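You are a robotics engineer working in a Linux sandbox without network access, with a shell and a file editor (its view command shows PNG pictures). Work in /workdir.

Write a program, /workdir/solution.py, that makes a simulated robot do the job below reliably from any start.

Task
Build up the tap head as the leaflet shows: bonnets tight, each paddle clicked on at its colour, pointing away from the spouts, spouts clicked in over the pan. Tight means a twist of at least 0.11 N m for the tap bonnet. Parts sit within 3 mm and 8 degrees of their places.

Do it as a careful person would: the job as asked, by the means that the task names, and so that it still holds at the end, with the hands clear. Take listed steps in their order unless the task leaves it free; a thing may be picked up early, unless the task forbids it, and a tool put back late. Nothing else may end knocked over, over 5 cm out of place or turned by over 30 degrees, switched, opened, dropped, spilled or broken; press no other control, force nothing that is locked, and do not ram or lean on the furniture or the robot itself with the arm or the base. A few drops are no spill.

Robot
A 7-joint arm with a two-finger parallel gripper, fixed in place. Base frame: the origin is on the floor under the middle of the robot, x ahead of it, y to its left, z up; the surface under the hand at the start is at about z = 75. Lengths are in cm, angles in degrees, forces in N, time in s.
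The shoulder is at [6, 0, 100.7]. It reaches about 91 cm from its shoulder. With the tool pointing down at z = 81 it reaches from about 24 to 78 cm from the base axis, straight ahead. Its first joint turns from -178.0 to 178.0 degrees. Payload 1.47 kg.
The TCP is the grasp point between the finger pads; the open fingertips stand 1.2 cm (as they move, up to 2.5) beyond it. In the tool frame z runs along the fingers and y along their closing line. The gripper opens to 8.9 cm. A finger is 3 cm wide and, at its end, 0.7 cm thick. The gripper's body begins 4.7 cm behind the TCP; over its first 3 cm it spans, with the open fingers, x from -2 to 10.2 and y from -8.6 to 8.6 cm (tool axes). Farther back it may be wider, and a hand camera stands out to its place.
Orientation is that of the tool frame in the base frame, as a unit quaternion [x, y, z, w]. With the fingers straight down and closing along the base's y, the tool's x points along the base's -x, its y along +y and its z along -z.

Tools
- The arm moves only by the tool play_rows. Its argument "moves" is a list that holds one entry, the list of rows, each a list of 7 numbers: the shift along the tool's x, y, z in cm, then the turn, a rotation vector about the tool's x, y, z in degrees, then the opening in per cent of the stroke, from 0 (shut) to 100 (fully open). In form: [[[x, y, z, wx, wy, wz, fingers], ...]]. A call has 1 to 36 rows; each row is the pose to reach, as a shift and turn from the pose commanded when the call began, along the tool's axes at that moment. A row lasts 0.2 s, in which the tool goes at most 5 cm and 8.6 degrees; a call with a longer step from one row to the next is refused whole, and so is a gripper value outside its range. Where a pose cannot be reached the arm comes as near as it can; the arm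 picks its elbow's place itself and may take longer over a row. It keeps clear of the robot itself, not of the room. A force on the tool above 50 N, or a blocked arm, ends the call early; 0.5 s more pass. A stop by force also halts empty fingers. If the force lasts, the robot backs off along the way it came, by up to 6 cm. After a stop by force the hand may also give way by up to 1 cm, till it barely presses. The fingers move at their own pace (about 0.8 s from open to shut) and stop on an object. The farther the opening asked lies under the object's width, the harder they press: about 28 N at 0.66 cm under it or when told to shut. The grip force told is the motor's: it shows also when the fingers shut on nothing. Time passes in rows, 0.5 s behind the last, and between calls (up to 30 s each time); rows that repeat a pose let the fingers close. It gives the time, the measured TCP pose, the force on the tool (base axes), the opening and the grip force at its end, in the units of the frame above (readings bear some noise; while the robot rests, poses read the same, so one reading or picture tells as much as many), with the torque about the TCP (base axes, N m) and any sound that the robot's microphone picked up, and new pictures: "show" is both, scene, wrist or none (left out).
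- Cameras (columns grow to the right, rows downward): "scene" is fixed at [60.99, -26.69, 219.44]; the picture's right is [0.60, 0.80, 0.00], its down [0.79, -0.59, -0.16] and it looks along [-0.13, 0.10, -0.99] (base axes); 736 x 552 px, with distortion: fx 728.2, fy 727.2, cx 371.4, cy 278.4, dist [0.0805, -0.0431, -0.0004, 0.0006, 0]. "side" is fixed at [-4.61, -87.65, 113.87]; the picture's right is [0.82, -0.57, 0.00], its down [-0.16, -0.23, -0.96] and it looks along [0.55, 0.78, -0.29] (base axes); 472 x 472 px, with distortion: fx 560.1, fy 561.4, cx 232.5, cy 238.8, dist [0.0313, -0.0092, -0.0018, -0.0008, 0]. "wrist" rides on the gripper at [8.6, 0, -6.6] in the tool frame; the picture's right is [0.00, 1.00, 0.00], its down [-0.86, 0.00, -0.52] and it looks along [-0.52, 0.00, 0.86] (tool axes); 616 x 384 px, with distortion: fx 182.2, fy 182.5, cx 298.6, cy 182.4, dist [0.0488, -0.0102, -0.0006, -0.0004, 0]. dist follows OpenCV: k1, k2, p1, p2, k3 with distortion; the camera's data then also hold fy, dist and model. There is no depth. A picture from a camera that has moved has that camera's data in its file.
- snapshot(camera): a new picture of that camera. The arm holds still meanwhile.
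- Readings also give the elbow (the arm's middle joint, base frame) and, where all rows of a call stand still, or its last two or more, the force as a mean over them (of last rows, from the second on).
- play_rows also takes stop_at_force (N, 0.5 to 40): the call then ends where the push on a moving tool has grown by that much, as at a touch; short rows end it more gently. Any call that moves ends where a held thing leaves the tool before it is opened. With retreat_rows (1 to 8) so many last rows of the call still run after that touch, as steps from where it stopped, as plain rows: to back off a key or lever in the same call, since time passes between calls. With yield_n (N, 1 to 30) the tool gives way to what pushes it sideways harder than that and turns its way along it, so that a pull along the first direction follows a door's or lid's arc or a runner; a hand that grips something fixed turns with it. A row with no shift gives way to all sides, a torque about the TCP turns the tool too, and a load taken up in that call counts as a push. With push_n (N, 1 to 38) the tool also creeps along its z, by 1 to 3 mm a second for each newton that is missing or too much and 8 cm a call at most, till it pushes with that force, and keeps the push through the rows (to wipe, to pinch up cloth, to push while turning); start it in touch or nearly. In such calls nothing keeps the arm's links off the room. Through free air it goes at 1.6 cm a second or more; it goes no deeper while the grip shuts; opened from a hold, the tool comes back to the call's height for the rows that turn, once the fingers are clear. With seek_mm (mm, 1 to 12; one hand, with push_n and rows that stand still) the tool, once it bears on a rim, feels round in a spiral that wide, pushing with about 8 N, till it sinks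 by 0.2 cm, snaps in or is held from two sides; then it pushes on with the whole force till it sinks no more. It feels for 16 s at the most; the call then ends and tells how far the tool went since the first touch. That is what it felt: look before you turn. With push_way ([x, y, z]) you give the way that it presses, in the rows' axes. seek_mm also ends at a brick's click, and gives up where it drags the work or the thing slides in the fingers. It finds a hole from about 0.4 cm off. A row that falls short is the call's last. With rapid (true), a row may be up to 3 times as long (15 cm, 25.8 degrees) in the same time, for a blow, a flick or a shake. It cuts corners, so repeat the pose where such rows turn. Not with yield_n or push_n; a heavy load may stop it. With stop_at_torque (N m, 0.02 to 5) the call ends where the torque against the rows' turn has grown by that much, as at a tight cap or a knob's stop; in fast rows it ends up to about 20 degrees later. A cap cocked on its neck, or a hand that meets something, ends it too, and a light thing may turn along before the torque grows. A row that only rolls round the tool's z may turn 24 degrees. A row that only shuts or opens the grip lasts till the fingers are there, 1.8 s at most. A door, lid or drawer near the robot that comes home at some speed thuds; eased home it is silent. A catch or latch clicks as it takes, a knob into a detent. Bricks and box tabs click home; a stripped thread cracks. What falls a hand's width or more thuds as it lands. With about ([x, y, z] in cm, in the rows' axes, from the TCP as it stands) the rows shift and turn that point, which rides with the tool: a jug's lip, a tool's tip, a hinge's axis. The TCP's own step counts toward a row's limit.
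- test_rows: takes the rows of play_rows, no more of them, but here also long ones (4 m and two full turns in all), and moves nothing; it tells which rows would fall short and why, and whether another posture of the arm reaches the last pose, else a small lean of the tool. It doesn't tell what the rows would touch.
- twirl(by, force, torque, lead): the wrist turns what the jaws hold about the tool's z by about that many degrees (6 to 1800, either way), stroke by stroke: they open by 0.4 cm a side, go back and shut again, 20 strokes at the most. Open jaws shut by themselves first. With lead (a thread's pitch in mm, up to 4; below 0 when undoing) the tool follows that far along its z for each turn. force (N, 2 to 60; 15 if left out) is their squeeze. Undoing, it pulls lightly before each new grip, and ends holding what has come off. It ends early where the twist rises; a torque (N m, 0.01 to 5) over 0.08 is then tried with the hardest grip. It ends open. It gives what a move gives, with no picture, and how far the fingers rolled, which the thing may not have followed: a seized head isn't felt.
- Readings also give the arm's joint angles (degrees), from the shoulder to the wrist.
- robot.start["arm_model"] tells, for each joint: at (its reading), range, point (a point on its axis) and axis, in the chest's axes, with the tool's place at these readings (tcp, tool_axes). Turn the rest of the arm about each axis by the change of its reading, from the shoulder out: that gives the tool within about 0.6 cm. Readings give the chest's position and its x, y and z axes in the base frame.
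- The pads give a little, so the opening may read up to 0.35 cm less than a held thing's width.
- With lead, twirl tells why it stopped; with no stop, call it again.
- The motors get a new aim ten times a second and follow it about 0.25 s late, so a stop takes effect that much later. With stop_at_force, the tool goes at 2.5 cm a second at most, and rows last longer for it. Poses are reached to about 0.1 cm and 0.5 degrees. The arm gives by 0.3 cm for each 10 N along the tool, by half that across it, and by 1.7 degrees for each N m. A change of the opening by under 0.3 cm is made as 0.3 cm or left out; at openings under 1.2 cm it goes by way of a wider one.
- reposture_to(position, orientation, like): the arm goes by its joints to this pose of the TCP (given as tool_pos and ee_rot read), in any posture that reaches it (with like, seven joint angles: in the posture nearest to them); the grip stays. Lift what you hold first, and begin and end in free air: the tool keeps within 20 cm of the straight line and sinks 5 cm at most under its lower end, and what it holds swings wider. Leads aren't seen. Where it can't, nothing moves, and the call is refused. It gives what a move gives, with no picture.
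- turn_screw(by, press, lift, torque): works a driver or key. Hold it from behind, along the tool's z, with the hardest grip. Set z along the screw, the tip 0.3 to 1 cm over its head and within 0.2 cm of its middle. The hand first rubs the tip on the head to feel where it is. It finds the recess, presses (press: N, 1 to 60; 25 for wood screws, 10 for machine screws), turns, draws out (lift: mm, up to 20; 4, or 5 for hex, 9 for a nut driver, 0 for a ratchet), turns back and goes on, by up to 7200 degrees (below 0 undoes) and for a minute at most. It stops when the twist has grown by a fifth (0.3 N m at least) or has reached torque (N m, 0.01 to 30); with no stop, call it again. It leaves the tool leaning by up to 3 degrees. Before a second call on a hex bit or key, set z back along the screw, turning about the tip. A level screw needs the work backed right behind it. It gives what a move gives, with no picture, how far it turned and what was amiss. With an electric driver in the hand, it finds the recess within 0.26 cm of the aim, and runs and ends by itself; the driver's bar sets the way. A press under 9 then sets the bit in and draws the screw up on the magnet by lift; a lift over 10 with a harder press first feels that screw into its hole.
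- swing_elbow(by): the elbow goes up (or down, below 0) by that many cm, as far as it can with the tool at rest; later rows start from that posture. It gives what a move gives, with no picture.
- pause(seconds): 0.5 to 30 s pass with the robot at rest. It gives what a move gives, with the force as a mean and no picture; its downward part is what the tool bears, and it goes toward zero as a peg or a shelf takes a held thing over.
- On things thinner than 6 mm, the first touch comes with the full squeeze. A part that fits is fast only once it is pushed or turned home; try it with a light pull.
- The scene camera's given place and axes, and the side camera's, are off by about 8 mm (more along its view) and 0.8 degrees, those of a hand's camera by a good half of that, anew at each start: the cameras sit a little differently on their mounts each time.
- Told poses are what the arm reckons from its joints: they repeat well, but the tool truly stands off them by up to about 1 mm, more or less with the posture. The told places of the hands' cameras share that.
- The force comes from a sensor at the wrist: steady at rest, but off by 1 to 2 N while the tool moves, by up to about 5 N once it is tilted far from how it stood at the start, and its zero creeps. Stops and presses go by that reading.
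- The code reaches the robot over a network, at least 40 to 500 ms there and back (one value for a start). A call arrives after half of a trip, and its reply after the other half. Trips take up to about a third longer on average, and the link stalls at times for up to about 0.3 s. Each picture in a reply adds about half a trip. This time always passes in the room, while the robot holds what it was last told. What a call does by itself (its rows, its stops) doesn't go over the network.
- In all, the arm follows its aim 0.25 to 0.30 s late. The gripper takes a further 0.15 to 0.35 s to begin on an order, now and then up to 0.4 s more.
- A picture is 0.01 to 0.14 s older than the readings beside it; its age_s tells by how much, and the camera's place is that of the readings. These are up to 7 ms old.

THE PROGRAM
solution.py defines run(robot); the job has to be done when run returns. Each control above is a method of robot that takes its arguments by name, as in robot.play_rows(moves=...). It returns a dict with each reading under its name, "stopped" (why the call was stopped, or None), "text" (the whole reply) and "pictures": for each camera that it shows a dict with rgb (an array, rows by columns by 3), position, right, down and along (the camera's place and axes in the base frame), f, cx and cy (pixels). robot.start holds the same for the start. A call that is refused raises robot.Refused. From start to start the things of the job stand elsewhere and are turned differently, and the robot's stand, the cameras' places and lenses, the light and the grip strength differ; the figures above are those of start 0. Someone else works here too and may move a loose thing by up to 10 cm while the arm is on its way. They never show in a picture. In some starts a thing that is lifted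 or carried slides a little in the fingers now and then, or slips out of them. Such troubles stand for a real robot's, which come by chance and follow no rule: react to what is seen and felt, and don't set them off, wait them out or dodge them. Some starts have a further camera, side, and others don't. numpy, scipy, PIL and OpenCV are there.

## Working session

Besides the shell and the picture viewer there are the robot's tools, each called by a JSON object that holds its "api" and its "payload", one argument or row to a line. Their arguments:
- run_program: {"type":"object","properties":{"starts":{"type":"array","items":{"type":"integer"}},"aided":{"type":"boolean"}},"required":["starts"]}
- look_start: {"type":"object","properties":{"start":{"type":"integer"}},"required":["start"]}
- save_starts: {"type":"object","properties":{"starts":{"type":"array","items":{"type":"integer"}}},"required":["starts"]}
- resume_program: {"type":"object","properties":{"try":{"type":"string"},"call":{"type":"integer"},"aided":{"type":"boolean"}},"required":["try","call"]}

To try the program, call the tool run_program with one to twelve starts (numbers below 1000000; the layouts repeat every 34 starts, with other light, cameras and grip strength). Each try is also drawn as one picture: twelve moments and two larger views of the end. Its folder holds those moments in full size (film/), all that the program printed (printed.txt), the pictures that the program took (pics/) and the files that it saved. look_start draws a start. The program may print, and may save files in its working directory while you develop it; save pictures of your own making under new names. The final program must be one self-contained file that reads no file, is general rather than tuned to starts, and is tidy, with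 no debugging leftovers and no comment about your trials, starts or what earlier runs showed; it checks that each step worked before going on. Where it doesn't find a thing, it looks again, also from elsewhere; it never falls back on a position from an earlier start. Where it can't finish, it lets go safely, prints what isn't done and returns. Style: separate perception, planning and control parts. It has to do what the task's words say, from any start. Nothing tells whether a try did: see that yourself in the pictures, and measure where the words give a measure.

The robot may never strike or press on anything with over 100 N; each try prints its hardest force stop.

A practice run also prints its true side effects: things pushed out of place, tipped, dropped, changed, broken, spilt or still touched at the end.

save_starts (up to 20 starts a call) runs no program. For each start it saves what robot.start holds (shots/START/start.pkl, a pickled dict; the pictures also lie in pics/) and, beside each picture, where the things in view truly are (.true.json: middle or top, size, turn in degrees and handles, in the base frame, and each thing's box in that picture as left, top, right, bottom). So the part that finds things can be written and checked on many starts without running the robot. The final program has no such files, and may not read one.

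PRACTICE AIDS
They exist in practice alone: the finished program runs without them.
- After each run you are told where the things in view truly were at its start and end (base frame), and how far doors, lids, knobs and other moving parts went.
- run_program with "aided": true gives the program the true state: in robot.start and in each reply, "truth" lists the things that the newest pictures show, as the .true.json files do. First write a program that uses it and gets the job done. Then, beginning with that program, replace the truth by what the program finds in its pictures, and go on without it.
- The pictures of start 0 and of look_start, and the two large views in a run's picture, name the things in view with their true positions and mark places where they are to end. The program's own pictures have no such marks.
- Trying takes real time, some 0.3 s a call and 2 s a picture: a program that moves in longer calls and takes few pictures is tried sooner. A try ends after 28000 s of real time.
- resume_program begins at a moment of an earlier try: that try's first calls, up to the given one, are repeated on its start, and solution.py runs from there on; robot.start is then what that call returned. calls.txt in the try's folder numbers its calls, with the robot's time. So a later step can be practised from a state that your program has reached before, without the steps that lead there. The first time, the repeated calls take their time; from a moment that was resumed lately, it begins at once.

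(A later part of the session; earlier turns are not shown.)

```bash
cd /workdir; cat src/20_taphead.py src/25_fit.py src/27_spring.py
```

```text
# =============================================================================
# Perception: the tap head, which also serves to calibrate the hand camera
# =============================================================================

@dataclass
class Head:
    pose: Pose
    colours: tuple                               # colour of each valve, in the order of VALVE_YS

    def spot(self, x, y, z):
        return self.pose @ Pose.flat(x, y, z)


def mark_strength(rgb, colour):
    """How strongly pixels show a mark's colour; linear, so that edges stay in place."""
    red, green, blue = np.moveaxis(rgb, -1, 0)
    return {"red": red - green, "yellow": (red + green) / 2 - blue, "blue": blue - red}[colour]


def mark_candidates(view):
    """For each colour, the places on the deck's level of small blobs amid something pale."""
    points = plane_grid(Pose.flat(*view.camera.p[:2], BENCH_Z + DECK_Z), 48, 48, 0.25)
    rgb = view.sample(view.rgb, points)
    around = chroma(cv2.medianBlur(rgb.astype(np.uint8), 15))
    red, blue = np.moveaxis(chroma(cv2.blur(rgb, (3, 3))) - around, -1, 0)
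    pale = (np.abs(around[..., 0] - around[..., 1]) < 0.45) & (view.sample(view.map("open"), points) > 0.99)
    found = []
    for mask in ((red > 0.3) & (blue > -0.3), (blue < -0.35) & (red < 0.35), blue - red > 0.3):
        count, labels, stats, _ = cv2.connectedComponentsWithStats((mask & pale).astype(np.uint8))
        found.append([points[labels == k].mean(0) for k in range(1, count) if 9 < stats[k, cv2.CC_STAT_AREA] < 80])
    return found


def shows_sockets(view, pose):
    """Whether a plain deck with three dark spout sockets lies at a pose."""
    deck = view.sample(view.map("light"), pose.at([[x, y, DECK_Z] for x in (-0.5, 1) for y in (-4.25, 4.25)]))
    holes = [view.sample(view.map("light"), plane_grid(pose @ Pose.flat(SOCKET_X, y, DECK_Z), 0.6, 0.6, 0.2)).min()
             for y in VALVE_YS]
    return deck.min() > 0.6 * deck.max() and max(holes) < 0.7 * np.median(deck)


def find_head(view, shoulder):
    """The tap head from its three colour marks in a row, or None."""
    found = mark_candidates(view)
    best, best_misfit = None, 0.9
    for index in np.ndindex(*(len(places) for places in found)):
        marks = np.array([places[i] for places, i in zip(found, index)])
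        middle = marks.mean(0)
        along = np.linalg.svd(marks - middle)[2][0]
        if np.cross(middle - shoulder, along)[2] < 0:
            along = -along
        order = np.argsort(-(marks @ along))
        misfit = np.linalg.norm(marks[order] - middle - np.outer(VALVE_YS, along), axis=1).max()
        if misfit < best_misfit:
            pose = Pose.flat(*middle, heading(along) - 90) @ Pose.flat(-MARK_X, -MARK_DY, -DECK_Z)
            if shows_sockets(view, pose):
                best, best_misfit = Head(pose, tuple(COLOURS[i] for i in order)), misfit
    return best


def blob_centre(view, spot, strength, area, search):
    """Pixel of the middle of a flat patch of known area near a spot, or None if it isn't whole."""
    step = 0.06
    points = plane_grid(spot, search, search, step)
    pixels = view.project(points)
    value = strength(lookup(view.rgb, pixels))
    value = value - np.median(value)
    peak = np.percentile(value, 100 * (1 - 0.4 * area / (2 * search) ** 2))
    if peak < 12:
        return None
    count, labels, stats, _ = cv2.connectedComponentsWithStats((value > peak / 2).astype(np.uint8))
    label = 1 + np.argmin(np.abs(stats[1:count, cv2.CC_STAT_AREA] * step ** 2 - area))
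    sides = stats[label, 2:4] * step
    if abs(stats[label, cv2.CC_STAT_AREA] * step ** 2 / area - 1) > 0.3 or sides.max() > 1.3 * sides.min():
        return None
    near = cv2.dilate((labels == label).astype(np.uint8), np.ones((7, 7), np.uint8))
    if (lookup(view.map("open"), pixels)[near > 0] < 0.99).any():
        return None
    weight = ramp(value / peak, 0.25, 0.75) * near
    return view.project((points * weight[..., None]).sum((0, 1)) / weight.sum())


def head_features(view, head, search=1.4):
    """(point in the head's frame, pixel) of each colour mark and spout socket that shows whole."""
    wanted = []
    for y, colour in zip(VALVE_YS, head.colours):
        wanted.append(((MARK_X, y + MARK_DY, DECK_Z), lambda rgb, c=colour: mark_strength(rgb, c),
                       MARK_SIDE ** 2, search))
        wanted.append(((SOCKET_X, y, DECK_Z), lambda rgb: -rgb.mean(-1),
                       np.pi * SOCKET_RADIUS ** 2, search - 0.3))
    seen = [(np.array(point), blob_centre(view, head.spot(*point), *how)) for point, *how in wanted]
    return [(point, pixel) for point, pixel in seen if pixel is not None]


def calibrate(views, head, rig):
    """Fits the camera's mounting error and the head's pose together. Gives the misfit in pixels."""
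    def unpack(v):
        return Pose(v[:3], turn(v[3:6])), Pose.flat(*v[6:])

    prior = np.array([0.6, 0.6, 0.8, 0.8, 0.8, 0.8])
    values = np.r_[rig.error.p, turn_vector(rig.error.R), head.pose.p, head.pose.yaw]
    misfit = np.inf
    for search in (2.4, 1.4, 1.4):
        seen = [(view, *map(np.array, zip(*found))) for view in views
                if (found := head_features(view, head, search))]
        if sum(len(points) for _, points, _ in seen) < 2 * len(views):
            return np.inf

        def residuals(v):
            error, pose = unpack(v)
            off = [(view.project(pose.at(points), view.told @ error) - pixels).ravel()
                   for view, points, pixels in seen]
            return np.concatenate(off + [0.3 * v[:6] / prior, [0.3 * (v[8] - BENCH_Z) / 0.15]])

        result = least_squares(residuals, values, loss="soft_l1", f_scale=0.4)
        values, misfit = result.x, float(np.median(np.abs(result.fun)))
        rig.error, head.pose = unpack(values)
    return misfit


def learn_colours(views, head, rig):
    """Takes the chroma of the deck and of the bench from pictures of the head."""
    deck = head.pose.at([[x, y, DECK_Z] for x in (-1, 0, 1) for y in (-12, -4.25, 4.25, 12)])
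    bench = plane_grid(head.spot(-8, 0, 0), 18, 35, 1.0).reshape(-1, 3)
    whites, others = [], []
    for view in views:
        for points, samples in ((deck, whites), (bench, others)):
            samples.append(view.sample(view.map("chroma"), points)[view.sample(view.map("open"), points) > 0.99])
        view.forget()
    rig.white = np.median(np.vstack(whites), 0)
    others = np.vstack(others)
    rig.wood = np.median(others[(others - rig.white) @ [1.0, -1.0] > 0.35], 0)




# =============================================================================
# Perception: fitting a thing's outline to pictures
# =============================================================================

def outline(view, solids):
    """Points on the outline of some convex solids that a view shows, and their outward pixel directions."""
    eye = view.camera.p

    def flatten(points):
        return (points[:, :2] - eye[:2]) / np.maximum(eye[2] - points[:, 2:], 0.5) * view.focal[0]

    hulls = [solid[cv2.convexHull(flatten(solid).astype(np.float32), returnPoints=False)[:, 0]] for solid in solids]
    points, normals = [], []
    for hull in hulls:
        loop = np.vstack([hull, hull[:1]])
        lengths = np.r_[0, np.cumsum(np.linalg.norm(np.diff(flatten(loop), axis=0), axis=1))]
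        marks = np.arange(0.7, lengths[-1] - 0.1, 1.5)
        here, ahead = (np.stack([np.interp(m, lengths, c) for c in loop.T], 1) for m in (marks, marks + 0.1))
        bare = np.ones(len(here), bool)
        for other in hulls:
            if other is not hull:
                corners = flatten(other)
                sides = np.roll(corners, -1, 0) - corners
                inward = sides[:, ::-1] * [-1, 1] / (np.linalg.norm(sides, axis=1, keepdims=True) + 1e-9)
                bare &= (flatten(here) @ inward.T - (corners * inward).sum(1)).min(1) < -0.3
        along = view.project(ahead) - view.project(here)
        points.append(here[bare])
        normals.append((along[:, ::-1] * [-1, 1] / (np.linalg.norm(along, axis=1, keepdims=True) + 1e-9))[bare])
    points, normals = np.vstack(points), np.vstack(normals)
    pixels = view.project(points)
    shown = np.all([lookup(view.map("open"), pixels + t * normals) > 0.99 for t in (-2, 3)], 0)
    return points[shown], normals[shown]


def edge_profiles(view, pixels, normals, offsets):
    """How much each offset along each normal looks like an edge; changes of hue count most."""
    inner, outer = (lookup(view.rgb, pixels[:, None] + normals[:, None] * (offsets + shift)[:, None])
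                    for shift in (-0.9, 0.9))
    grey = (inner - outer).mean(-1, keepdims=True)
    contrast = np.linalg.norm(inner - outer - grey, axis=-1) + 0.3 * np.abs(grey[..., 0])
    return np.tanh(contrast / (0.25 * view.map("level")))


def fit_outline(kind, pose, views, freedoms, rounds=2):
    """Moves a pose till the thing's outline lies on edges. Gives the pose and how well edges bear it out.

    Each freedom is (shift, turn) in the base frame: the farthest that the pose may be off in that way.
    """
    def moved(pose, amounts):
        shift, spin = np.tensordot(amounts, freedoms, 1)
        return Pose(pose.p + shift, turn(spin) @ pose.R)

    freedoms = np.array(freedoms, float)
    count, support = len(freedoms), 0.0
    lattice = np.array(list(np.ndindex(*[9 if count < 4 else 5] * count)), float)
    lattice = 2 * lattice / lattice.max() - 1
    for _ in range(rounds):
        seen = []
        for view in views:
            points, normals = map(np.vstack, zip(*(outline(view, [pose.at(s) for s in group]) for group in kind.looks)))
            pixels, own = view.project(points), pose.local(points)
            slopes = [((view.project(moved(pose, 0.1 * e).at(own)) - pixels) * normals).sum(1) * 10 for e in np.eye(count)]
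            seen.append((view, pixels, normals, np.array(slopes).T))
        slopes = np.vstack([s[3] for s in seen])
        if len(slopes) < 10:
            return pose, 0.0
        reach = np.ceil(1.4 * np.abs(slopes).sum(1).max())
        offsets = np.arange(-reach, reach + 0.1, 0.25)
        edges = np.vstack([edge_profiles(*s[:3], offsets) for s in seen if len(s[1])]).astype(np.float32)
        amounts = np.zeros(count)
        for size in (1.0, 0.3, 0.09):
            blur = max(2.4, size * np.percentile(np.abs(slopes), 90) * 0.7)
            smooth = cv2.GaussianBlur(edges, (0, 0), blur, sigmaY=1e-3)
            trials = amounts + size * lattice
            columns = np.clip(np.round((trials @ slopes.T + reach) * 4).astype(int), 0, len(offsets) - 1)
            scores = smooth[np.arange(len(slopes)), columns].mean(1)
            best = np.argmax(scores - 0.005 * (trials ** 2).sum(1))
            amounts, support = trials[best], float(scores[best])
        pose, freedoms = moved(pose, amounts), freedoms * 0.4
    return pose, support


def on_bench(kind, upright, shift, spin):
    """The freedoms of a thing that rests on something level."""
    still = np.zeros(3)
    ways = [([shift, 0, 0], still), ([0, shift, 0], still)]
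    return ways if kind.round and upright else ways + [(still, spin * UP)]
# =============================================================================
# Perception: springs, seen closely from above
# =============================================================================

COIL_STEP = 0.05                                 # cell size of the flattened picture
COIL_PITCH = 0.25
HELIX_ANGLE = -3.6


def offset(image, shift):
    """The flattened picture as it is at some shift (cm) from each cell."""
    warp = np.c_[np.eye(2), -np.asarray(shift)[1::-1] / COIL_STEP]
    return cv2.warpAffine(image, warp, image.shape[::-1], borderMode=cv2.BORDER_REPLICATE)


def ring_scores(light):
    """How much each cell looks like the middle of a bright coil round a darker hole."""
    smooth = cv2.GaussianBlur(light, (0, 0), 0.8)
    sides = []
    for direction in ring(1.0, 0, 20):
        hole, coil, outside = (offset(smooth, direction * radius) for radius in (0.40, 0.61, 0.82))
        sides.append(0.6 * np.tanh((coil - hole) / 0.2) + 0.4 * np.tanh(np.abs(coil - outside) / 0.2))
    return np.sort(sides, 0)[:13].mean(0)


def stripe_scores(light):
    """How strongly the turns of a lying spring show round each cell, and the heading across them."""
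    detail = cv2.GaussianBlur(light, (0, 0), 0.7) - cv2.GaussianBlur(light, (0, 0), 2.0)
    x, y = np.indices(light.shape) * COIL_STEP
    scores, directions = [], ring(1.0, 0, 48)[:24]
    for along in directions:
        phase = (2 * np.pi / COIL_PITCH * (x * along[0] + y * along[1])).astype(np.float32)
        across = np.cross(UP, along)
        waves = [cv2.GaussianBlur(detail * f(phase), (0, 0), 2.2) for f in (np.cos, np.sin)]
        waves = [sum(offset(wave, across * side) for side in (-0.3, -0.1, 0.1, 0.3)) / 4 for wave in waves]
        turns = [np.hypot(*(offset(wave, along * step) for wave in waves)) for step in np.arange(-0.5, 0.6, 0.25)]
        scores.append(1 / np.mean(1 / (np.array(turns) + 1e-3), 0))
    scores = np.array(scores)
    weights = np.maximum(scores - 0.6 * scores.max(0), 0)
    doubled = np.tensordot((directions @ [1, 1j, 0]) ** 2, weights, 1)
    return scores.max(0) / 0.04, np.angle(doubled, deg=True) / 2


def springs_in(view, area, half_x, half_y, floor_at):
    """The springs, standing or lying, that a close view shows on a patch round a pose; the clearest first."""
    points = plane_grid(area.raised(1.4), half_x + 1, half_y + 1, COIL_STEP)
    light = np.log(view.sample(view.map("light"), points) + 0.15 * view.map("level"))
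    shown = cv2.erode(view.sample(view.map("open"), points), disc(15), borderValue=0) > 0.99
    rings, (stripes, headings) = ring_scores(light), stripe_scores(light)
    found = []
    for scores, least in ((stripes, 0.9), (rings, 0.56)):
        peaks = (scores == cv2.dilate(scores, disc(25))) & (scores > least) & shown
        for cell in sorted(map(tuple, np.argwhere(peaks)), key=lambda cell: -scores[cell]):
            near = np.linalg.norm(points - points[cell], axis=-1) < (0.15 if scores is rings else 0.5)
            weights = near * np.maximum(scores - 0.8 * scores[cell], 0)
            seen = np.tensordot(weights, points, 2) / weights.sum()
            floor = floor_at(seen)
            top = view.on_level(view.project(seen), floor + (1.4 if scores is rings else 1.25))[0]
            pose = Pose.flat(*top[:2], floor)
            if scores is stripes:
                axis = about_z(area.yaw + headings[cell] + HELIX_ANGLE) @ turn([0, 90, 0])
                pose = Pose(pose.p + 0.7 * UP - 0.75 * axis[:, 2], axis)
            spring = Thing(SPRING, pose, support=float(scores[cell]))
            if all(np.linalg.norm(spring.middle - other.middle) > 1.25 for other in found):
                found.append(spring)
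    return found
```

```bash
cd /workdir; cat src/30_bench.py src/50_kin.py
```

```text
# =============================================================================
# Perception: what lies on the bench
# =============================================================================

def disc(width):
    return cv2.getStructuringElement(cv2.MORPH_ELLIPSE, (width, width))


def stamp(shape, outlines, grow=0):
    image = np.zeros(shape, np.uint8)
    for points in outlines:
        cv2.fillConvexPoly(image, cv2.convexHull(np.round(points * 16).astype(np.int32)), 1, shift=4)
    return cv2.dilate(image, disc(2 * grow + 1))


def blobs(mask):
    """The (column, row) cells of each connected patch of a mask."""
    count, labels = cv2.connectedComponents(mask.astype(np.uint8))
    cells = np.argwhere(labels)
    return [cells[labels[tuple(cells.T)] == k, ::-1] for k in range(1, count)]


def steepness(view, points):
    rays = view.camera.p - points
    return rays[..., 2] / np.linalg.norm(rays, axis=-1)


def best_views(views, points, count=4):
    """The views that show some points best: whole, near and from above."""
    def worth(view):
        middle = points.mean(0)
        shown = (view.sample(view.map("open"), points) > 0.99).mean()
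        return shown ** 2 * max(steepness(view, middle) - 0.45, 0) / np.linalg.norm(view.camera.p - middle)

    return [view for view in sorted(views, key=worth, reverse=True)[:count] if worth(view) > 0]


class Grid:
    """Square cells over the station, laid out along the head's axes."""
    STEP = 0.2
    HALF = np.array([36.0, 62.0])
    SHAPE = tuple(2 * round(half / 0.2) + 1 for half in HALF)

    def __init__(self, head):
        self.frame = head.spot(-5, 0, 0)

    def cells(self, points):
        """(column, row) of some points."""
        return ((self.frame.local(points)[..., :2] + self.HALF) / self.STEP)[..., ::-1]

    def place(self, cell, yaw=0.0):
        return self.frame @ Pose.flat(*(np.asarray(cell)[::-1] * self.STEP - self.HALF), 0.0, yaw)

    def cover(self, solids, grow=0.0):
        return stamp(self.SHAPE, [self.cells(solid) for solid in solids], round(grow / self.STEP)) > 0


class Ground(Grid):
    """The footprints of all things: the cells where no good view sees wood. What is explained gets erased."""

    def __init__(self, views, head):
        super().__init__(head)
        self.views = views
        points = plane_grid(self.frame.raised(0.8), *self.HALF, self.STEP)
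        self.pixels = [view.project(points).astype(np.float32) for view in views]
        worth = np.array([lookup(view.map("open"), pixels) * steepness(view, points)
                          for view, pixels in zip(views, self.pixels)])
        self.order = np.argsort(-worth, 0)[:4]
        self.usable = np.take_along_axis(worth, self.order, 0) > 0.5
        self.explained = [np.zeros(view.rgb.shape[:2], np.uint8) for view in views]

        self.solid = np.where(self.usable, self.layers("solid"), 1.0).min(0).astype(np.float32)
        self.dark = np.where(self.usable, self.layers("dark"), 1.0).min(0).astype(np.float32)
        shine = np.where(self.usable, self.layers("shine"), np.nan)
        self.shine = np.nan_to_num(np.sort(shine, 0)[1]).astype(np.float32)
        self.colour = colour_masks(self.layers("tint")[0] * self.usable[0, ..., None])
        floor = (self.solid > 0.5).mean(1) > 0.9
        self.bench = np.convolve(floor, np.ones(7), "same")[:, None] == 0
        self.solid *= self.bench * ~tape_cells(self.colour["yellow"] & (self.solid > 0.3))

    def layers(self, name, images=None):
        """A pixel map as each cell's best views show it."""
        images = images or [view.map(name) for view in self.views]
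        layers = np.array([lookup(image, pixels) for image, pixels in zip(images, self.pixels)])
        return np.take_along_axis(layers, self.order.reshape(self.order.shape + (1,) * (layers.ndim - 3)), 0)

    def erase(self, solids):
        for view, explained in zip(self.views, self.explained):
            explained |= view.paint(solids, 2)
        hidden = (self.layers(None, self.explained) > 0) | ~self.usable
        self.solid[hidden.all(0) & self.usable[0] | self.cover(solids, 0.3)] = 0.0

    def heights(self):
        """How high the things not yet explained may be: low in front, and as steep as a leaflet at the back."""
        footprints = cv2.morphologyEx(((self.solid > 0.5) & self.usable[0]).astype(np.uint8), cv2.MORPH_OPEN, disc(9))
        back = np.arange(self.SHAPE[0]) * self.STEP - self.HALF[0] - 7.0
        return (footprints * np.clip(1.75 * back, 5.0, 27.0)[:, None]).astype(np.float32)

    def best_match(self, kind, evidence):
        """The pose at which a long thing's footprint stands out best, and how well."""
        evidence = cv2.morphologyEx(evidence, cv2.MORPH_CLOSE, disc(5))[::2, ::2]
        best = (0.0, None)
        for yaw in range(0, 180, 3):
            inside = stamp((73, 73), [(kind.solids[0] @ about_z(yaw).T)[:, 1::-1] * 0.95 / (2 * self.STEP) + 36])
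            band = cv2.dilate(inside, disc(7)) - cv2.dilate(inside, disc(3))
            _, score, _, cell = cv2.minMaxLoc(cv2.filter2D(evidence, -1, inside / inside.sum() - band / band.sum()))
            if score > best[0]:
                best = (score, self.place(2 * np.array(cell), yaw))
        return best

    def patches(self, colour, smallest, largest):
        """The middle of each footprint of a colour and an area, turned along its length."""
        mask = cv2.morphologyEx(self.solid * self.colour[colour], cv2.MORPH_CLOSE, disc(5))
        found = []
        for cells in blobs(cv2.blur(mask, (3, 3)) > 0.35):
            if smallest < len(cells) * self.STEP ** 2 < largest:
                along = np.linalg.svd(cells - cells.mean(0), full_matrices=False)[2][0]
                found.append(self.place(cells.mean(0), heading(along[::-1])))
        return found

    def glints(self, barred):
        """(strength, place) of small spots that shine like chrome, outside of some barred cells."""
        lines = np.maximum(*(cv2.morphologyEx(self.shine, cv2.MORPH_OPEN, np.ones(shape, np.uint8))
                             for shape in ((1, 17), (17, 1))))
        spots = cv2.GaussianBlur(self.shine - lines, (0, 0), 2.2)
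        peaks = (spots == cv2.dilate(spots, disc(13))) & (spots > 0.03) & self.bench & ~barred
        return [(float(spots[row, column]), self.place((column, row))) for row, column in np.argwhere(peaks)]


def tape_cells(yellow):
    """The cells of long yellow lines, but for those on which something yellow lies."""
    yellow = yellow.astype(np.uint8)
    lines = cv2.dilate((yellow.mean(0, keepdims=True) > 0.35).astype(np.uint8), np.ones((1, 3), np.uint8))
    beside = cv2.morphologyEx(yellow * (1 - lines), cv2.MORPH_OPEN, np.ones((3, 2), np.uint8))
    return (yellow * lines * (1 - cv2.dilate(beside, np.ones((1, 21), np.uint8)))) > 0


def colour_masks(tint):
    u, v = np.moveaxis(tint, -1, 0)
    return {"red": v > 1.5, "orange": (v > 0.25) & (v <= 1.5), "yellow": (u > 1.2) & (v < -0.1),
            "blue": u < -0.9, "grey": (u > -0.9) & (u < 1.2) & (np.abs(v) <= 0.25)}


def settle(kind, guesses, views, shift=0.5, spin=8.0):
    """The thing at the best of some guessed poses, after fitting."""
    best = Thing(kind, guesses[0])
    for guess in guesses:
        thing = Thing(kind, guess)
        seen = best_views(views, np.vstack(thing.solids)[::3])
        if seen:
            thing.pose, thing.support = fit_outline(kind, guess, seen, on_bench(kind, thing.upright, shift, spin))
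            best = max(best, thing, key=lambda t: t.support)
    return best


def find_leaflet(ground):
    """The leaflet, in slices: it leans back at 60 degrees from its front edge."""
    solid = cv2.morphologyEx((ground.solid > 0.5).astype(np.uint8), cv2.MORPH_OPEN, np.ones((25, 25), np.uint8))
    columns = np.abs(np.arange(Grid.SHAPE[1]) * Grid.STEP - Grid.HALF[1]) < STATION_HALF_WIDTH - 2
    cells = max(blobs(solid * columns * (np.arange(Grid.SHAPE[0]) > Grid.SHAPE[0] // 2)[:, None]), key=len, default=[])
    if len(cells) * Grid.STEP ** 2 < 300:
        return []
    front = np.array([(c, cells[cells[:, 0] == c, 1].min()) for c in np.unique(cells[:, 0])])
    dy, dx, *middle = cv2.fitLine(front[10:-10].astype(np.float32), cv2.DIST_WELSCH, 0, 0.01, 0.01).ravel()
    edge = ground.place(middle, heading([dx * np.sign(dy), abs(dy)]) - 90)
    spread = edge.local([ground.place(cell).p for cell in front])
    sides = spread[np.abs(spread[:, 0]) < 2, 1]
    slices = [box((x, 22.0), (sides.min() - 0.2, sides.max() + 0.2), (0, 1.75 * (x + 0.6))) for x in np.arange(0, 15, 0.5)]
    return [Thing(Kind("leaflet", slices, []), edge)]


def find_long_things(ground, wanted):
    """The pan and the grille, if they are still loose, and the two dark holders."""
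    things = []
    for kinds in ((PAN,), (RACK, PEG_PLATE), (RACK, PEG_PLATE), (GRILLE,)):
        kinds = [kind for kind in kinds if kind in wanted and kind not in [thing.kind for thing in things]]
        if kinds:
            evidence = {PAN: ground.solid * (1 - ground.dark), GRILLE: np.maximum(ground.solid, ground.dark * ground.bench)}
            score, guess = ground.best_match(kinds[0], evidence.get(kinds[0], ground.solid))
            thing = max((settle(kind, [guess], ground.views, 0.8, 3.0) for kind in kinds), key=lambda t: t.support)
            if score > 0.5 and thing.support > 0.25:
                things.append(thing)
                ground.erase(thing.solids)
                ground.dark[ground.cover(thing.solids, 1.0)] = 0.0
    return things


def find_spouts(rack, views):
    """The spouts that stand in a rack."""
    found = []
    arch = np.array([[x, 0, z] for x, z in SPOUT_PATH[3:-1]])
    for hole in RACK_HOLES:
        guesses = [rack.pose @ Pose.flat(0, hole, 0.1, yaw) @ Pose(np.zeros(3), turn([0, -SPOUT_LEAN, 0]))
                   for yaw in range(0, 360, 10)]
        seen = best_views(views, guesses[0].p + ring(4, 7, 8), 6)
        shine = [np.mean([view.sample(view.map("shine"), pose.at(arch)) for view in seen]) for pose in guesses]
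        pose, support = fit_outline(SPOUT, guesses[int(np.argmax(shine))], seen, [(np.zeros(3), 8 * UP)])
        if support > 0.22:
            found.append(Thing(SPOUT, pose, support=support))
    return found


def floor_height(point, things):
    """The level that a small part at some place must be resting on."""
    tops = [BENCH_Z]
    for thing in things:
        if thing.kind in (TAP_HEAD, PEG_PLATE, RACK, GRILLE):
            spot = thing.pose.local(point)[:2]
            tops += [thing.pose.p[2] + solid[:, 2].max() for solid in thing.kind.solids
                     if (solid.min(0)[:2] < spot).all() and (spot < solid.max(0)[:2]).all()]
    return max(tops)


def find_springs(ground, things):
    """Whatever shines like a spring. Only a close look tells for sure, and whether it stands or lies."""
    head = things[0]
    barred = [solid for thing in things[1:] if thing.kind is not PEG_PLATE for solid in thing.solids]
    barred += [head.pose.at(solid) for solid in (BLOCK, LUGS, POCKET[0])]
    footprints = cv2.blur(ground.solid, (5, 5))
    found = []
    for strength, spot in ground.glints(ground.cover(barred, 0.3)):
        floor = floor_height(spot.p, things)
        if floor > BENCH_Z or lookup(footprints, ground.cells(spot.p[None]))[0] > 0.4:
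            spring = settle(SPRING, [spot.at_height(floor)], ground.views)
            found.append(replace(spring, support=spring.support + strength))
    return [spring for spring in found if spring.support > 0.24]


@dataclass
class Stock:
    """What is known to be on the bench."""
    head: Head
    fixed: list                                  # the tap head and what has been fitted to it
    loose: list = field(default_factory=list)
    unknown: np.ndarray = None                   # heights of all else, on the Grid
    decoys: list = field(default_factory=list)   # places that shine, but showed no spring from close by

    @property
    def things(self):
        return self.fixed + self.loose

    def beyond_tape(self, pose):
        return abs(self.head.pose.local(pose.p)[1]) - STATION_HALF_WIDTH

    def update(self, views):
        """Finds all things in and near the station anew."""
        ground = Ground(views, self.head)
        ground.erase([solid for thing in self.fixed for solid in thing.solids])
        self.loose = find_leaflet(ground)
        ground.erase([solid for thing in self.loose for solid in thing.solids[::6]])
        self.loose += find_long_things(ground, {PAN, GRILLE, RACK, PEG_PLATE} - {thing.kind for thing in self.fixed})
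        self.loose += [spout for rack in self.loose if rack.kind is RACK for spout in find_spouts(rack, views)]

        def keep(thing, least, colour=""):
            if thing.support > least and self.beyond_tape(thing.pose) < 10:
                self.loose.append(replace(thing, colour=colour))
                ground.erase(thing.solids)

        for colour in COLOURS:
            for spot in ground.patches(colour, 2.0, 20.0):
                guesses = [spot @ Pose.flat(0, 0, 0, yaw) @ Pose.flat(-1.7, 0, 0) for yaw in (0, 180)]
                keep(settle(PADDLE, guesses, views, 0.8, 15.0), 0.45, colour)
        for spot in ground.patches("orange", 0.4, 4.0):
            keep(settle(PLUNGER, [spot], views), 0.33)
        for spot in ground.patches("grey", 4.0, 12.0):
            keep(settle(BONNET, [spot], views), 0.4)
        for spring in find_springs(ground, self.things):
            if all(np.linalg.norm(spring.middle - place) > 0.6 for place in self.decoys):
                keep(spring, 0.0)
        self.unknown = ground.heights()

    def check_springs(self, view, area, half_x, half_y):
        """Replaces the springs guessed on a patch by those that a close view shows there. Gives these."""
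        found = springs_in(view, area, half_x, half_y, partial(floor_height, things=self.things))
        for guess in [thing for thing in self.loose if thing.kind is SPRING]:
            if any(np.linalg.norm(guess.middle - spring.middle) < 1.25 for spring in found):
                self.loose.remove(guess)
            elif (np.abs(area.local(guess.middle)[:2]) < [half_x, half_y]).all():
                self.loose.remove(guess)
                self.decoys.append(guess.middle)
        self.loose += found
        return found

    def refit(self, thing, views, shift):
        """Fits a loose part's pose to close views. Gives how well the last of them bears it out."""
        if thing.kind is SPRING:
            if len(views) == 1:
                middle = thing.middle
                found = self.check_springs(views[0], Pose.flat(*middle[:2], middle[2] - 0.7), shift, shift)
                if not found:
                    return 0.0
                nearest = min(found, key=lambda spring: np.linalg.norm(spring.middle - middle))
                thing.pose, thing.support = nearest.pose, nearest.support
                self.loose[self.loose.index(nearest)] = thing
                return thing.support
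        elif thing.kind is SPOUT:
            rack = min((t for t in self.loose if t.kind is RACK), key=lambda t: np.linalg.norm(t.pose.p - thing.pose.p))
            hole = rack.pose.inverse() @ thing.pose
            rack.pose, _ = fit_outline(RACK, rack.pose, views, on_bench(RACK, True, shift, 3.0))
            thing.pose, _ = fit_outline(SPOUT, rack.pose @ hole, views, [(np.zeros(3), 8 * UP)])
        else:
            spin = 3.0 if thing.kind in (PAN, GRILLE) else 10.0
            thing.pose, _ = fit_outline(thing.kind, thing.pose, views, on_bench(thing.kind, thing.upright, shift, spin))
        thing.support = fit_outline(thing.kind, thing.pose, views[-1:], on_bench(thing.kind, True, 0.08, 0.3), 1)[1]
        return thing.support


# =============================================================================
# Planning: the arm's reach and its paths
# =============================================================================

class Kinematics:
    """The arm as robot.start describes it, taken with its elbow up."""

    def __init__(self, start):
        model = start["arm_model"]
        chest = Pose(np.array(start["chest position"], float), np.array(start["chest axes"], float).T)
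        self.zero = np.array(model["at"], float)
        self.limits = np.array(model["range"], float)
        self.points = chest.at(model["point"])
        self.axes = np.array(model["axis"], float) @ chest.R.T
        self.tool = chest @ Pose(np.array(model["tcp"], float), np.array(model["tool_axes"], float).T)
        self.shoulder = self.points[0]

    def forward(self, angles):
        """The tool's pose, and each joint's point and axis."""
        moved = Pose(np.zeros(3), np.eye(3))
        points, axes = [], []
        for point, axis, change in zip(self.points, self.axes, angles - self.zero):
            points.append(moved.at(point))
            axes.append(moved.R @ axis)
            rotation = turn(axis * change)
            moved = moved @ Pose(point - rotation @ point, rotation)
        return moved @ self.tool, np.array(points), np.array(axes)

    def polar(self, pose):
        """[radius, azimuth, height, lean x, lean y, twist] of a tool pose, seen from the shoulder."""
        offset = pose.p - self.shoulder
        azimuth = heading(offset)
        R = about_z(-azimuth) @ pose.R
        across = np.cross(-UP, R[:, 2])
        lean = np.degrees(np.arctan2(np.linalg.norm(across), -R[2, 2])) * across / (np.linalg.norm(across) + 1e-12)
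        twist = heading((turn(-lean) @ R @ TOOL_DOWN)[:, 0]) % 360
        return np.array([np.hypot(*offset[:2]), azimuth, pose.p[2], lean[0], lean[1], twist])

    def from_polar(self, values):
        radius, azimuth, z, lean_x, lean_y, twist = values
        swing = about_z(azimuth)
        return Pose(np.r_[(self.shoulder + radius * swing[:, 0])[:2], z],
                    swing @ turn([lean_x, lean_y, 0.0]) @ tool_axes(twist))

    def solve(self, pose):
        """Joint angles for a pose, clear of the joints' ends and of full stretch, or None."""
        radius, azimuth, *_, twist = self.polar(pose)
        angles = np.array([azimuth, radius - 35.0, 0.0, 190.0 - 1.6 * radius, 0.0, 55.0, 180.0 - twist])
        freedom = np.array([1.0, 1.0, 0.2, 1.0, 1.0, 1.0, 1.0])
        margin = np.array([7.0, 7.0, 7.0, 1.0, 7.0, 7.0, 7.0])
        for _ in range(25):
            tool, points, axes = self.forward(angles)
            error = np.r_[pose.p - tool.p, 20 * np.radians(turn_vector(pose.R @ tool.R.T))]
            if np.linalg.norm(error) < 0.1:
                inside = (angles > self.limits[:, 0] + margin) & (angles < self.limits[:, 1] - margin)
                return angles if inside.all() and angles[3] > 38 and abs(angles[4]) < 100 and angles[5] > 18 else None
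            jacobian = np.hstack([np.cross(axes, tool.p - points), 20 * axes]).T * freedom
            step = np.degrees(jacobian.T @ np.linalg.solve(jacobian @ jacobian.T + 0.5 * np.eye(6), error))
            angles = angles + freedom * step * min(1.0, 25 / np.abs(step).max())
        return None

    def may_reach(self, pose):
        """A quick first test: how far from the shoulder the wrist would have to be."""
        return np.linalg.norm(pose.at([0, 0, -24.7]) - self.shoulder) < 76.0

    def reaches(self, *poses):
        return all(self.solve(pose) is not None for pose in poses)

    def within(self, pose, inner, outer):
        """A pose brought to between two distances from the robot; there the tool needs no lean."""
        values = self.polar(pose)
        if not inner <= values[0] <= outer:
            values[0] = np.clip(values[0], inner, outer)
            values[3:5] *= 0.5
        return self.from_polar(values)

    def sweep(self, stations, wrist):
        """Poses along arcs round the shoulder, through some stations, that keep the wrist within its range."""
        values = [self.polar(pose) for pose in stations]
        values[0][5] += 360 * round((180 - wrist - values[0][5]) / 360)
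        for k in range(1, len(values) // 2):
            values[k][5] = values[0][5] + wrap(values[k][5] - values[0][5])
        poses = []
        for a, b in zip(values, values[1:]):
            b[1] = a[1] + wrap(b[1] - a[1])
            size = np.abs(b - a) @ [1 / 2, max(a[0], b[0]) / 110, 1 / 2, 1 / 3, 1 / 3, 1 / 3]
            count = int(size + 0.999)
            poses += [self.from_polar(a + (b - a) * k / count) for k in range(1, count + 1)]
        return poses or stations[-1:]


def line(start, goal, step=2.0):
    """Poses along a straight move."""
    shift, spin = goal.p - start.p, turn_vector(goal.R @ start.R.T)
    count = int(max(np.linalg.norm(shift) / step, np.linalg.norm(spin) / 3.0) + 0.999)
    return [Pose(start.p + shift * k / count, turn(spin * k / count) @ start.R) for k in range(1, count + 1)]


def cornered(*legs):
    """One path of several legs; the pose between two legs is given twice, so that it is met."""
    return [pose for leg in legs for pose in leg + leg[-1:]][:-1]
```

```bash
cd /workdir; cat src/55_plan.py src/70_arm.py
```

```text
# =============================================================================
# Planning: free space, grasps and routes
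# =============================================================================

def skin(solids, spacing):
    """Points spread over the surface of some convex solids."""
    points = []
    for solid in solids:
        lattice = box(*(np.linspace(a, b, 2 + int((b - a) / spacing)) for a, b in zip(solid.min(0), solid.max(0))))
        faces = ConvexHull(solid).equations
        depth = (lattice @ faces[:, :3].T + faces[:, 3]).max(1)
        points += [solid, lattice[(depth < 1e-6) & (depth > -0.4 * spacing)]]
    return np.vstack(points)


@lru_cache(maxsize=None)
def hand_points(opening):
    """Points on the fingers, and on the rest of the hand, in the tool frame."""
    solids = finger_solids(opening)
    return skin(solids[0:2] + solids[3:5], 0.6), skin([solids[2], solids[5]] + HAND_BODY, 1.6)


class Space(Grid):
    """How high things stand on the bench, and how far points stay from them."""
    MARGINS = np.array([0.0, 0.2, 0.4, 0.8, 1.4, 2.2])
    COLUMN = 12.0                                # radius kept free round the robot's own column

    def __init__(self, stock, shoulder, without):
        super().__init__(stock.head)
        self.shoulder = shoulder
        self.heights = np.zeros(self.SHAPE, np.float32)
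        solids = [solid for thing in stock.things if thing is not without for solid in thing.solids]
        for solid in sorted(solids, key=lambda solid: solid[:, 2].max()):
            hull = cv2.convexHull(np.round(self.cells(solid) * 16).astype(np.int32))
            cv2.fillConvexPoly(self.heights, hull, float(solid[:, 2].max() - self.frame.p[2]), shift=4)
        own = self.cover(without.solids if without else [], 1.2)
        self.heights = np.maximum(self.heights, stock.unknown * ~own)
        self.grown = [cv2.dilate(self.heights, disc(2 * round(margin / self.STEP) + 1)) for margin in self.MARGINS]

    def room(self, points, floor=-np.inf, coarse=True):
        """How far the nearest of some points stays from all that rises over a floor."""
        cells = np.round(self.cells(points)).astype(int)
        index = tuple(np.clip(cells[..., 1 - k], 0, self.SHAPE[k] - 1) for k in (0, 1))
        room = np.full(points.shape[:-1], -1.0)
        for margin, grown in list(zip(self.MARGINS, self.grown))[3 * coarse:]:
            tops = grown[index] + self.frame.p[2]
            room = np.maximum(room, np.minimum(np.where(tops > floor + 0.1, points[..., 2] - tops, 9.0), margin + 0.1))
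        column = np.linalg.norm((points - self.shoulder)[..., :2], axis=-1) - self.COLUMN
        return np.minimum(room, np.where(points[..., 2] < self.shoulder[2] - 8, column, 9.0)).min(-1)

    def free_spots(self):
        """Places on the bench, inside the station, with nothing near."""
        free = cv2.distanceTransform((self.heights < 0.2).astype(np.uint8), cv2.DIST_L2, 5) * self.STEP
        spots = [self.frame.at([x, y, 0]) for x in np.arange(-16, 14, 2.0) for y in np.arange(-36, 37, 2.0)]
        return [(spot, float(lookup(free, self.cells(spot[None]))[0])) for spot in spots
                if 36 < np.linalg.norm((spot - self.shoulder)[:2]) < 62]


@dataclass(frozen=True)
class Hold:
    """How a sort of part is taken when it stands upright."""
    width: float                                 # between the pads
    tips: float                                  # height of the fingertips over its foot
    squeeze: float                               # how far under its width the jaws are sent
    yaws: tuple                                  # headings of the tool in the part's frame
    pitches: tuple
    offsets: tuple = (0.0,)                      # of the part from the middle of the pads
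    slack: tuple = (0,)                          # turns that the closing jaws may give it
    at: float = 0.0                              # where along its x it is taken


ALL_ROUND = tuple(range(0, 360, 10))
LEANS = (0, 12, -12, 24, 36, 48)
HOLDS = {                                        # the first is for fitting it, a second only for setting it elsewhere
    PAN: [Hold(5.6, 1.0, 0.7, (90, 270), (0, 10, -10))],
    GRILLE: [Hold(0.6, 1.9, 0.6, (0, 180), (0, 10, -10, 20, -20)),
             Hold(4.7, 0.5, 0.7, (90, 270), (0, 10, -10))],
    PLUNGER: [Hold(0.6, 2.6, 0.6, ALL_ROUND, LEANS, (0.0, 0.6, -0.6, -1.0))],
    SPRING: [Hold(1.4, 0.7, 0.35, ALL_ROUND, LEANS, (0.0, 0.5, -0.5, 0.8, -0.8, 1.1, -1.1))],
    BONNET: [Hold(3.14, 0.4, 0.7, ALL_ROUND, LEANS, (0.0, 0.5, -0.5, -0.9))],
    PADDLE: [Hold(2.16, 0.3, 0.7, (180, 173, 187, 0, 7, -7), LEANS + (-24,), (0.0, 0.5, -0.5, -0.9)),
             Hold(1.6, 0.2, 0.7, (0, 180), LEANS + (-24,), (0.0, -0.5, -1.0), at=3.2)],
    SPOUT: [Hold(1.0, 4.9, 1.0, (180,), (0,), slack=(0, 8, -8, 16, -16))],
}


@dataclass(frozen=True)
class Grasp:
    tool: Pose                                   # the tool in the part's frame, once it is held
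    width: float
    squeeze: float
    opening: float                               # on the way down to it
    cost: float
    rest: np.ndarray                             # how the part is turned when set down from this grasp
    slack: float = 0.0
    fits: bool = False                           # good enough to fit the part with

    def on(self, pose):
        """Where the tool goes to take a part at a pose."""
        return Pose(pose.p, about_z(self.slack) @ pose.R) @ self.tool


def pinch(yaw, pitch, offset, tips, width):
    """The tool round the vertical through the origin, with the lowest corner of its pads at a height."""
    R = tool_axes(yaw, pitch)
    end = np.array([offset, 0.0, fingertip_reach(width)])
    lowest = np.array([-1.5 * np.sign(pitch), 0.0, end[2]])
    return Pose(np.r_[-(R @ end)[:2], tips - (R @ lowest)[2]], R)


def pad_rise(pitch, offset):
    """How much higher than their lowest corner the pads meet a part."""
    return (1.5 + offset * np.sign(pitch)) * abs(np.sin(np.radians(pitch)))


@lru_cache(maxsize=None)
def upright_grasps(kind):
    grasps = []
    for rank, hold in enumerate(HOLDS[kind]):
        for yaw, pitch, offset, slack in product(hold.yaws, hold.pitches, hold.offsets, hold.slack):
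            rise = pad_rise(pitch, offset)
            if rise < 0.55:
                tool = pinch(yaw, pitch, offset, max(hold.tips - 0.4 * rise, 0.15), hold.width).shifted([hold.at, 0, 0])
                skew = 0 if kind.round else abs(wrap(4 * yaw)) / 4
                cost = 4 * rank + abs(pitch) / 15 + abs(offset) + (abs(slack) + skew) / 15
                grasps += [Grasp(tool, hold.width, hold.squeeze, hold.width + gap, cost + (1.6 - gap) / 2,
                                 np.eye(3), slack, fits=rank == 0) for gap in (1.6, 0.7)]
    return grasps


def lying_spring_grasps(spring):
    """By its sides, from which the hand can tip it upright, or else any way, to bring it into the open."""
    centre = spring.middle
    frame = spring.pose.inverse() @ Pose.flat(*centre[:2], centre[2] - 0.7, heading(spring.pose.R[:, 2]))
    grasps = []
    for yaw, pitch, offset, tips, gap in product(range(0, 360, 15), LEANS, (-1.0, -0.5, 0.0, 0.5, 1.0),
                                                 (0.12, 0.4, 0.75), (1.6, 0.7)):
        width = 1.4 * abs(np.cos(np.radians(yaw))) + 1.5 * abs(np.sin(np.radians(yaw)))
        if tips + pad_rise(pitch, offset) < (1.0 if yaw % 180 == 90 else 0.5):
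            tool = frame @ pinch(yaw, pitch, offset, tips, width)
            tips_up = yaw % 180 == 0 and pitch == 0 and offset < 0
            cost = abs(pitch) / 15 + tips + (1.6 - gap) / 2 + 2 * (yaw % 90 > 0)
            cost += offset + 1.0 if tips_up else 4.0 + abs(offset)
            rest = tool_axes(0, 62 if tips_up else pitch) @ tool.R.T
            grasps.append(Grasp(tool, width, width - 1.05, width + gap, cost, rest))
    return grasps


class Planner:
    """Plans for the bench as it is known, leaving out the part in question."""

    def __init__(self, kinematics, stock, without=None):
        self.kin = kinematics
        self.space = Space(stock, kinematics.shoulder, without)

    def strain(self, pose, opening, floor):
        """What a tool pose costs for want of room; infinite where the hand would touch something."""
        fingers, body = hand_points(round(opening, 1))
        body_room = self.space.room(pose.at(body))
        finger_room = self.space.room(pose.at(fingers), floor, coarse=False)
        if body_room < 0.3 or finger_room < 0.04:
            return np.inf
        return 4 * max(0.9 - finger_room, 0) + 0.6 * (2.3 - body_room) ** 2 + (self.kin.polar(pose)[5] / 180 - 1) ** 2

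    def reaches(self, *poses):
        """Whether the arm gets to some poses with its wrist clear of things."""
        for pose in poses:
            angles = self.kin.solve(pose)
            if angles is None or self.space.room(self.kin.forward(angles)[1][4] + ring(6.0, -6.0)) < 0.5:
                return False
        return True

    def grasps(self, thing):
        """The grasps of a part that have room and are in reach, the best first."""
        options = upright_grasps(thing.kind) if thing.upright else lying_spring_grasps(thing)
        floor = np.vstack(thing.solids)[:, 2].min()
        queue = [(grasp.cost, False, k) for k, grasp in enumerate(options)]
        heapq.heapify(queue)
        while queue:
            cost, weighed, k = heapq.heappop(queue)
            pose = options[k].on(thing.pose)
            if weighed:
                if self.reaches(pose, hover_over(thing, pose)):
                    yield options[k]
            elif self.kin.may_reach(pose):
                strain = self.strain(pose, options[k].opening, floor)
                if np.isfinite(strain):
                    heapq.heappush(queue, (cost + strain, True, k))

    def best_goal(self, grasp, goals, lift):
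        """Of some (cost, pose) for a held part, the best that the hand can bring it down to, or None."""
        ranked = [(cost + self.strain(pose @ grasp.tool, grasp.width + 0.8, np.inf), pose) for cost, pose in goals]
        for cost, pose in sorted(ranked, key=lambda entry: entry[0]):
            if np.isfinite(cost) and self.reaches(pose @ grasp.tool, (pose @ grasp.tool).raised(lift)):
                return pose
        return None

    def to_place(self, thing, place):
        """(grasp, the part's pose at its place) for fitting it in one go, or None."""
        turns = range(0, 360, 15) if thing.kind.round else (0, 180) if thing.kind in (PAN, GRILLE) else (0,)
        goals = [(0.0, place @ Pose.flat(0, 0, 0, yaw)) for yaw in turns]
        for grasp in islice(self.grasps(thing), 30 if thing.upright else 0):
            goal = grasp.fits and self.best_goal(grasp, goals, 6.0)
            if goal:
                return grasp, goal
        return None

    def to_free_spot(self, thing):
        """(grasp, the part's pose on a free spot) for setting it down where it is easier to take, or None."""
        for grasp in islice(self.grasps(thing), 8):
            goal = self.free_spot(thing.kind, grasp, thing.pose.p)
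            if goal:
                return grasp, goal
        return None

    def free_spot(self, kind, grasp, near):
        """A pose on the bench, not far from some point, for a part held in a grasp."""
        points = skin(kind.solids, 1.0) @ grasp.rest.T
        points -= points[:, 2].min() * UP
        foot = -(np.vstack(kind.solids) @ grasp.rest.T)[:, 2].min() * UP
        spots = [(np.linalg.norm(spot - near) / 25 + max(8 - free, 0), spot)
                 for spot, free in self.space.free_spots() if free > 3 and np.linalg.norm((spot - near)[:2]) > 3]
        for _, spot in sorted(spots, key=lambda entry: entry[0])[:60:3]:
            goals = []
            for yaw in range(-180, 180, 20):
                spin = about_z(heading(spot - self.kin.shoulder) + yaw)
                if self.space.room(spot + points @ spin.T, spot[2]) > 1.4:
                    goals.append((0 if kind.round else abs(yaw) / 60, Pose(spot + foot, spin @ grasp.rest)))
            goal = self.best_goal(grasp, goals, 6.0)
            if goal:
                return goal
        return None

    def lookout(self, points, height, axes, mount):
        """A tool pose with the hand camera some height over some points, turned as near to some axes as can be."""
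        middle = points.mean(0)
        outward = unit((middle - self.kin.shoulder) * [1, 1, 0])
        turned = [axes] + [tool_axes(heading(outward) + 180 + yaw, pitch)
                           for pitch in (5, 20, 40) for yaw in (0, 25, -25, 50, -50, 90, -90)]
        options = [(np.linalg.norm(turn_vector(R @ axes.T)) / 60 + abs(back) / 3 + rise / 4,
                    Pose(middle + (height + rise) * UP - back * outward - R @ mount.p, R))
                   for R in turned for back in (0, 3, -3, 6, -6, 10, 15) for rise in (0, 3, 7)]
        for _, pose in sorted(options, key=lambda entry: entry[0]):
            x, y, z = (pose @ mount).local(points).T
            if (np.abs(x) < 1.2 * z).all() and (y > -0.85 * z).all() and (y < 0.3 * z).all() \
                    and self.kin.may_reach(pose) and self.clear([pose], [FULL_OPENING]) and self.reaches(pose):
                return pose
        raise Trouble("no pose to look from")

    def clear(self, poses, openings, load=()):
        """Whether the hand, at some openings and with the points of its load, keeps well off all things."""
        hands = [hand_points(round(opening, 1)) for opening in openings]
        points = np.vstack([fingers[::3] for fingers, _ in hands] + [hands[-1][1], *load])
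        return all(self.space.room(pose.at(points)) > 1.45 for pose in poses)

    def route(self, start, goal, wrist, openings, load=()):
        """A path that goes up as far as needed, sweeps round the robot and comes straight down."""
        for height, (inner, outer) in product((0, 10, 13, 17, 22, 28, 34), ((0, 99), (34, 64), (40, 52))):
            ends = [pose.at_height(max(pose.p[2], BENCH_Z + height)) for pose in (start, goal)]
            vias = [self.kin.within(pose, inner, outer) for pose in ends]
            for first, last in ((ends[0], ends[1]), (start, ends[1]), (ends[0], goal), (start, goal)):
                sweep = self.kin.sweep([first, *vias, last], wrist)
                if self.clear(sweep[::-1], sorted(openings), load) and self.reaches(first, *sweep[::-4]):
                    return cornered(line(start, first), sweep, line(last, goal))
        raise Trouble("no free way for the arm")


def hover_over(thing, grasp_pose):
    """The pose above a grasp from which the hand camera sees the part beyond the fingertips."""
    tips = grasp_pose.at([0, 0, 2.5])[2]
    return grasp_pose.raised(thing.top + 4.0 - tips)


# =============================================================================
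# Control: the arm
# =============================================================================

class Arm:
    """Turns poses in the base frame into calls of the robot, and keeps track of what it was told."""

    def __init__(self, robot):
        self.robot = robot
        self.reading = robot.start
        self.kinematics = Kinematics(robot.start)
        self.aim = told_tool(robot.start)
        self.grip = FULL_OPENING
        self.mounts = [self.aim.inverse() @ told_camera(robot.start["pictures"]["wrist"])]
        self.rig = Rig(self.mounts[0])
        self.sounds = []

    @property
    def pose(self):
        return told_tool(self.reading)

    @property
    def opening(self):
        return self.reading["opening"]

    @property
    def wrist(self):
        return self.reading["joint angles"][6]

    @property
    def force(self):
        return np.array(self.reading.get("mean force", self.reading["ft_force"]), float)

    def call(self, control, **arguments):
        """Any control that gives readings. True if it ran to its end."""
        try:
            self.reading = getattr(self.robot, control)(**arguments)
        except self.robot.Refused as refusal:
            raise Trouble(f"{control} was refused: {refusal}") from None
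        self.aim = self.pose
        self.sounds += [text for text in self.reading["text"].splitlines() if text.startswith("heard")]
        return not self.reading["stopped"]

    def look(self):
        """A picture. Its told place is steadier than the readings, so the aim is taken from it."""
        view = View(self.robot.snapshot(camera="wrist")["pictures"]["wrist"], self.opening, self.rig)
        self.mounts.append(self.pose.inverse() @ view.told)
        self.rig.mount = Pose(np.median([mount.p for mount in self.mounts], 0),
                              Rotation.from_matrix([mount.R for mount in self.mounts]).mean().as_matrix())
        self.aim = view.tool
        return view

    def row(self, pose):
        relative = self.aim.inverse() @ pose
        return np.r_[relative.p, turn_vector(relative.R), np.clip(100 * self.grip / FULL_OPENING, 0, 100)]

    def play(self, poses, **options):
        """One call of play_rows. True if it ran to its end."""
        whole = self.call("play_rows", moves=[[self.row(pose).tolist() for pose in poses]], **options)
        if whole and not {"push_n", "yield_n"} & set(options):
            self.aim = poses[-1]
        return whole

    def follow(self, poses, speed=4.6):
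        """Runs through a path in free air in few calls; a pose given twice is a corner to be met."""
        path = list(poses)
        while path:
            if len(path) > 6:
                self.raise_elbow()
            rows, last = [], np.zeros(6)
            while path and len(rows) < 35 and np.linalg.norm(last[3:]) < 150:
                pose = path.pop(0)
                while path and path[0] is not pose and (not rows or rows[-1] is not pose):
                    step = self.row(path[0])[:6] - last
                    if np.linalg.norm(step[:3]) > speed or np.linalg.norm(step[3:]) > 8.0:
                        break
                    pose = path.pop(0)
                rows.append(pose)
                last = self.row(pose)[:6]
            if not self.play(rows + rows[-1:] * (not path)):
                raise Trouble("the arm was stopped: " + str(self.reading["stopped"]))
            off = self.aim.inverse() @ self.pose
            if np.linalg.norm(off.p) > 0.3 or np.linalg.norm(turn_vector(off.R)) > 0.8:
                self.aim = self.pose
                if np.linalg.norm(off.p) > 1.5 or np.linalg.norm(turn_vector(off.R)) > 5:
                    raise Trouble("the arm fell short of a pose")

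    def move(self, goal, speed=4.6):
        self.follow(line(self.aim, goal, min(speed, 2.0) / 1.01), speed)

    def fly(self, goal, height):
        """Up to a height that clears everything, round to the goal and down to it."""
        start, above = (pose.at_height(max(height, pose.p[2])) for pose in (self.aim, goal))
        self.follow(cornered(line(self.aim, start), self.kinematics.sweep([start, above], self.wrist), line(above, goal)))

    def feel(self, goal, step=0.15, force=3.0):
        """Creeps to a pose. True if it met something on the way."""
        poses = line(self.aim, goal, step)
        return not all(self.play(poses[k:k + 36], stop_at_force=force) for k in range(0, len(poses), 36))

        self.grip = max(opening, 0.0)
        self.play([self.aim] * 3)

    def press(self, force, rows=4, **options):
        """Pushes straight down with a force."""
        self.play([self.aim] * rows, push_n=force, push_way=(self.aim.R.T @ -UP).tolist(), **options)

    def ease_off(self):
        """Takes a push back while giving way sideways, so that the arm has no spring left in it."""
        self.press(1, rows=10, yield_n=1)

    def roll(self, angle, step, **options):
        """Turns the tool round its own axis. Gives how far it got."""
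        before, count = self.wrist, int(np.ceil(abs(angle) / step))
        rows = [[0, 0, 0, 0, 0, angle * k / count, self.row(self.aim)[6]] for k in range(1, count + 1)]
        start = self.pose
        self.call("play_rows", moves=[rows], **options)
        turned = heading((start.inverse() @ self.pose).R[:, 0])
        return turned + 360 * round((self.wrist - before - turned) / 360)

    def raise_elbow(self):
        """Brings the elbow back on top once it has wandered, so that no joint nears its end."""
        if abs(self.reading["joint angles"][2]) > 40:
            aim = self.aim
            self.call("swing_elbow", by=25)
            self.aim = aim

    def reposture(self, goal):
        """Goes by the joints to a pose high in the air, in the posture that the plans count on."""
        angles = self.kinematics.solve(goal)
        self.call("reposture_to", position=goal.p.tolist(), orientation=Rotation.from_matrix(goal.R).as_quat().tolist(),
                  like=angles.tolist())
```

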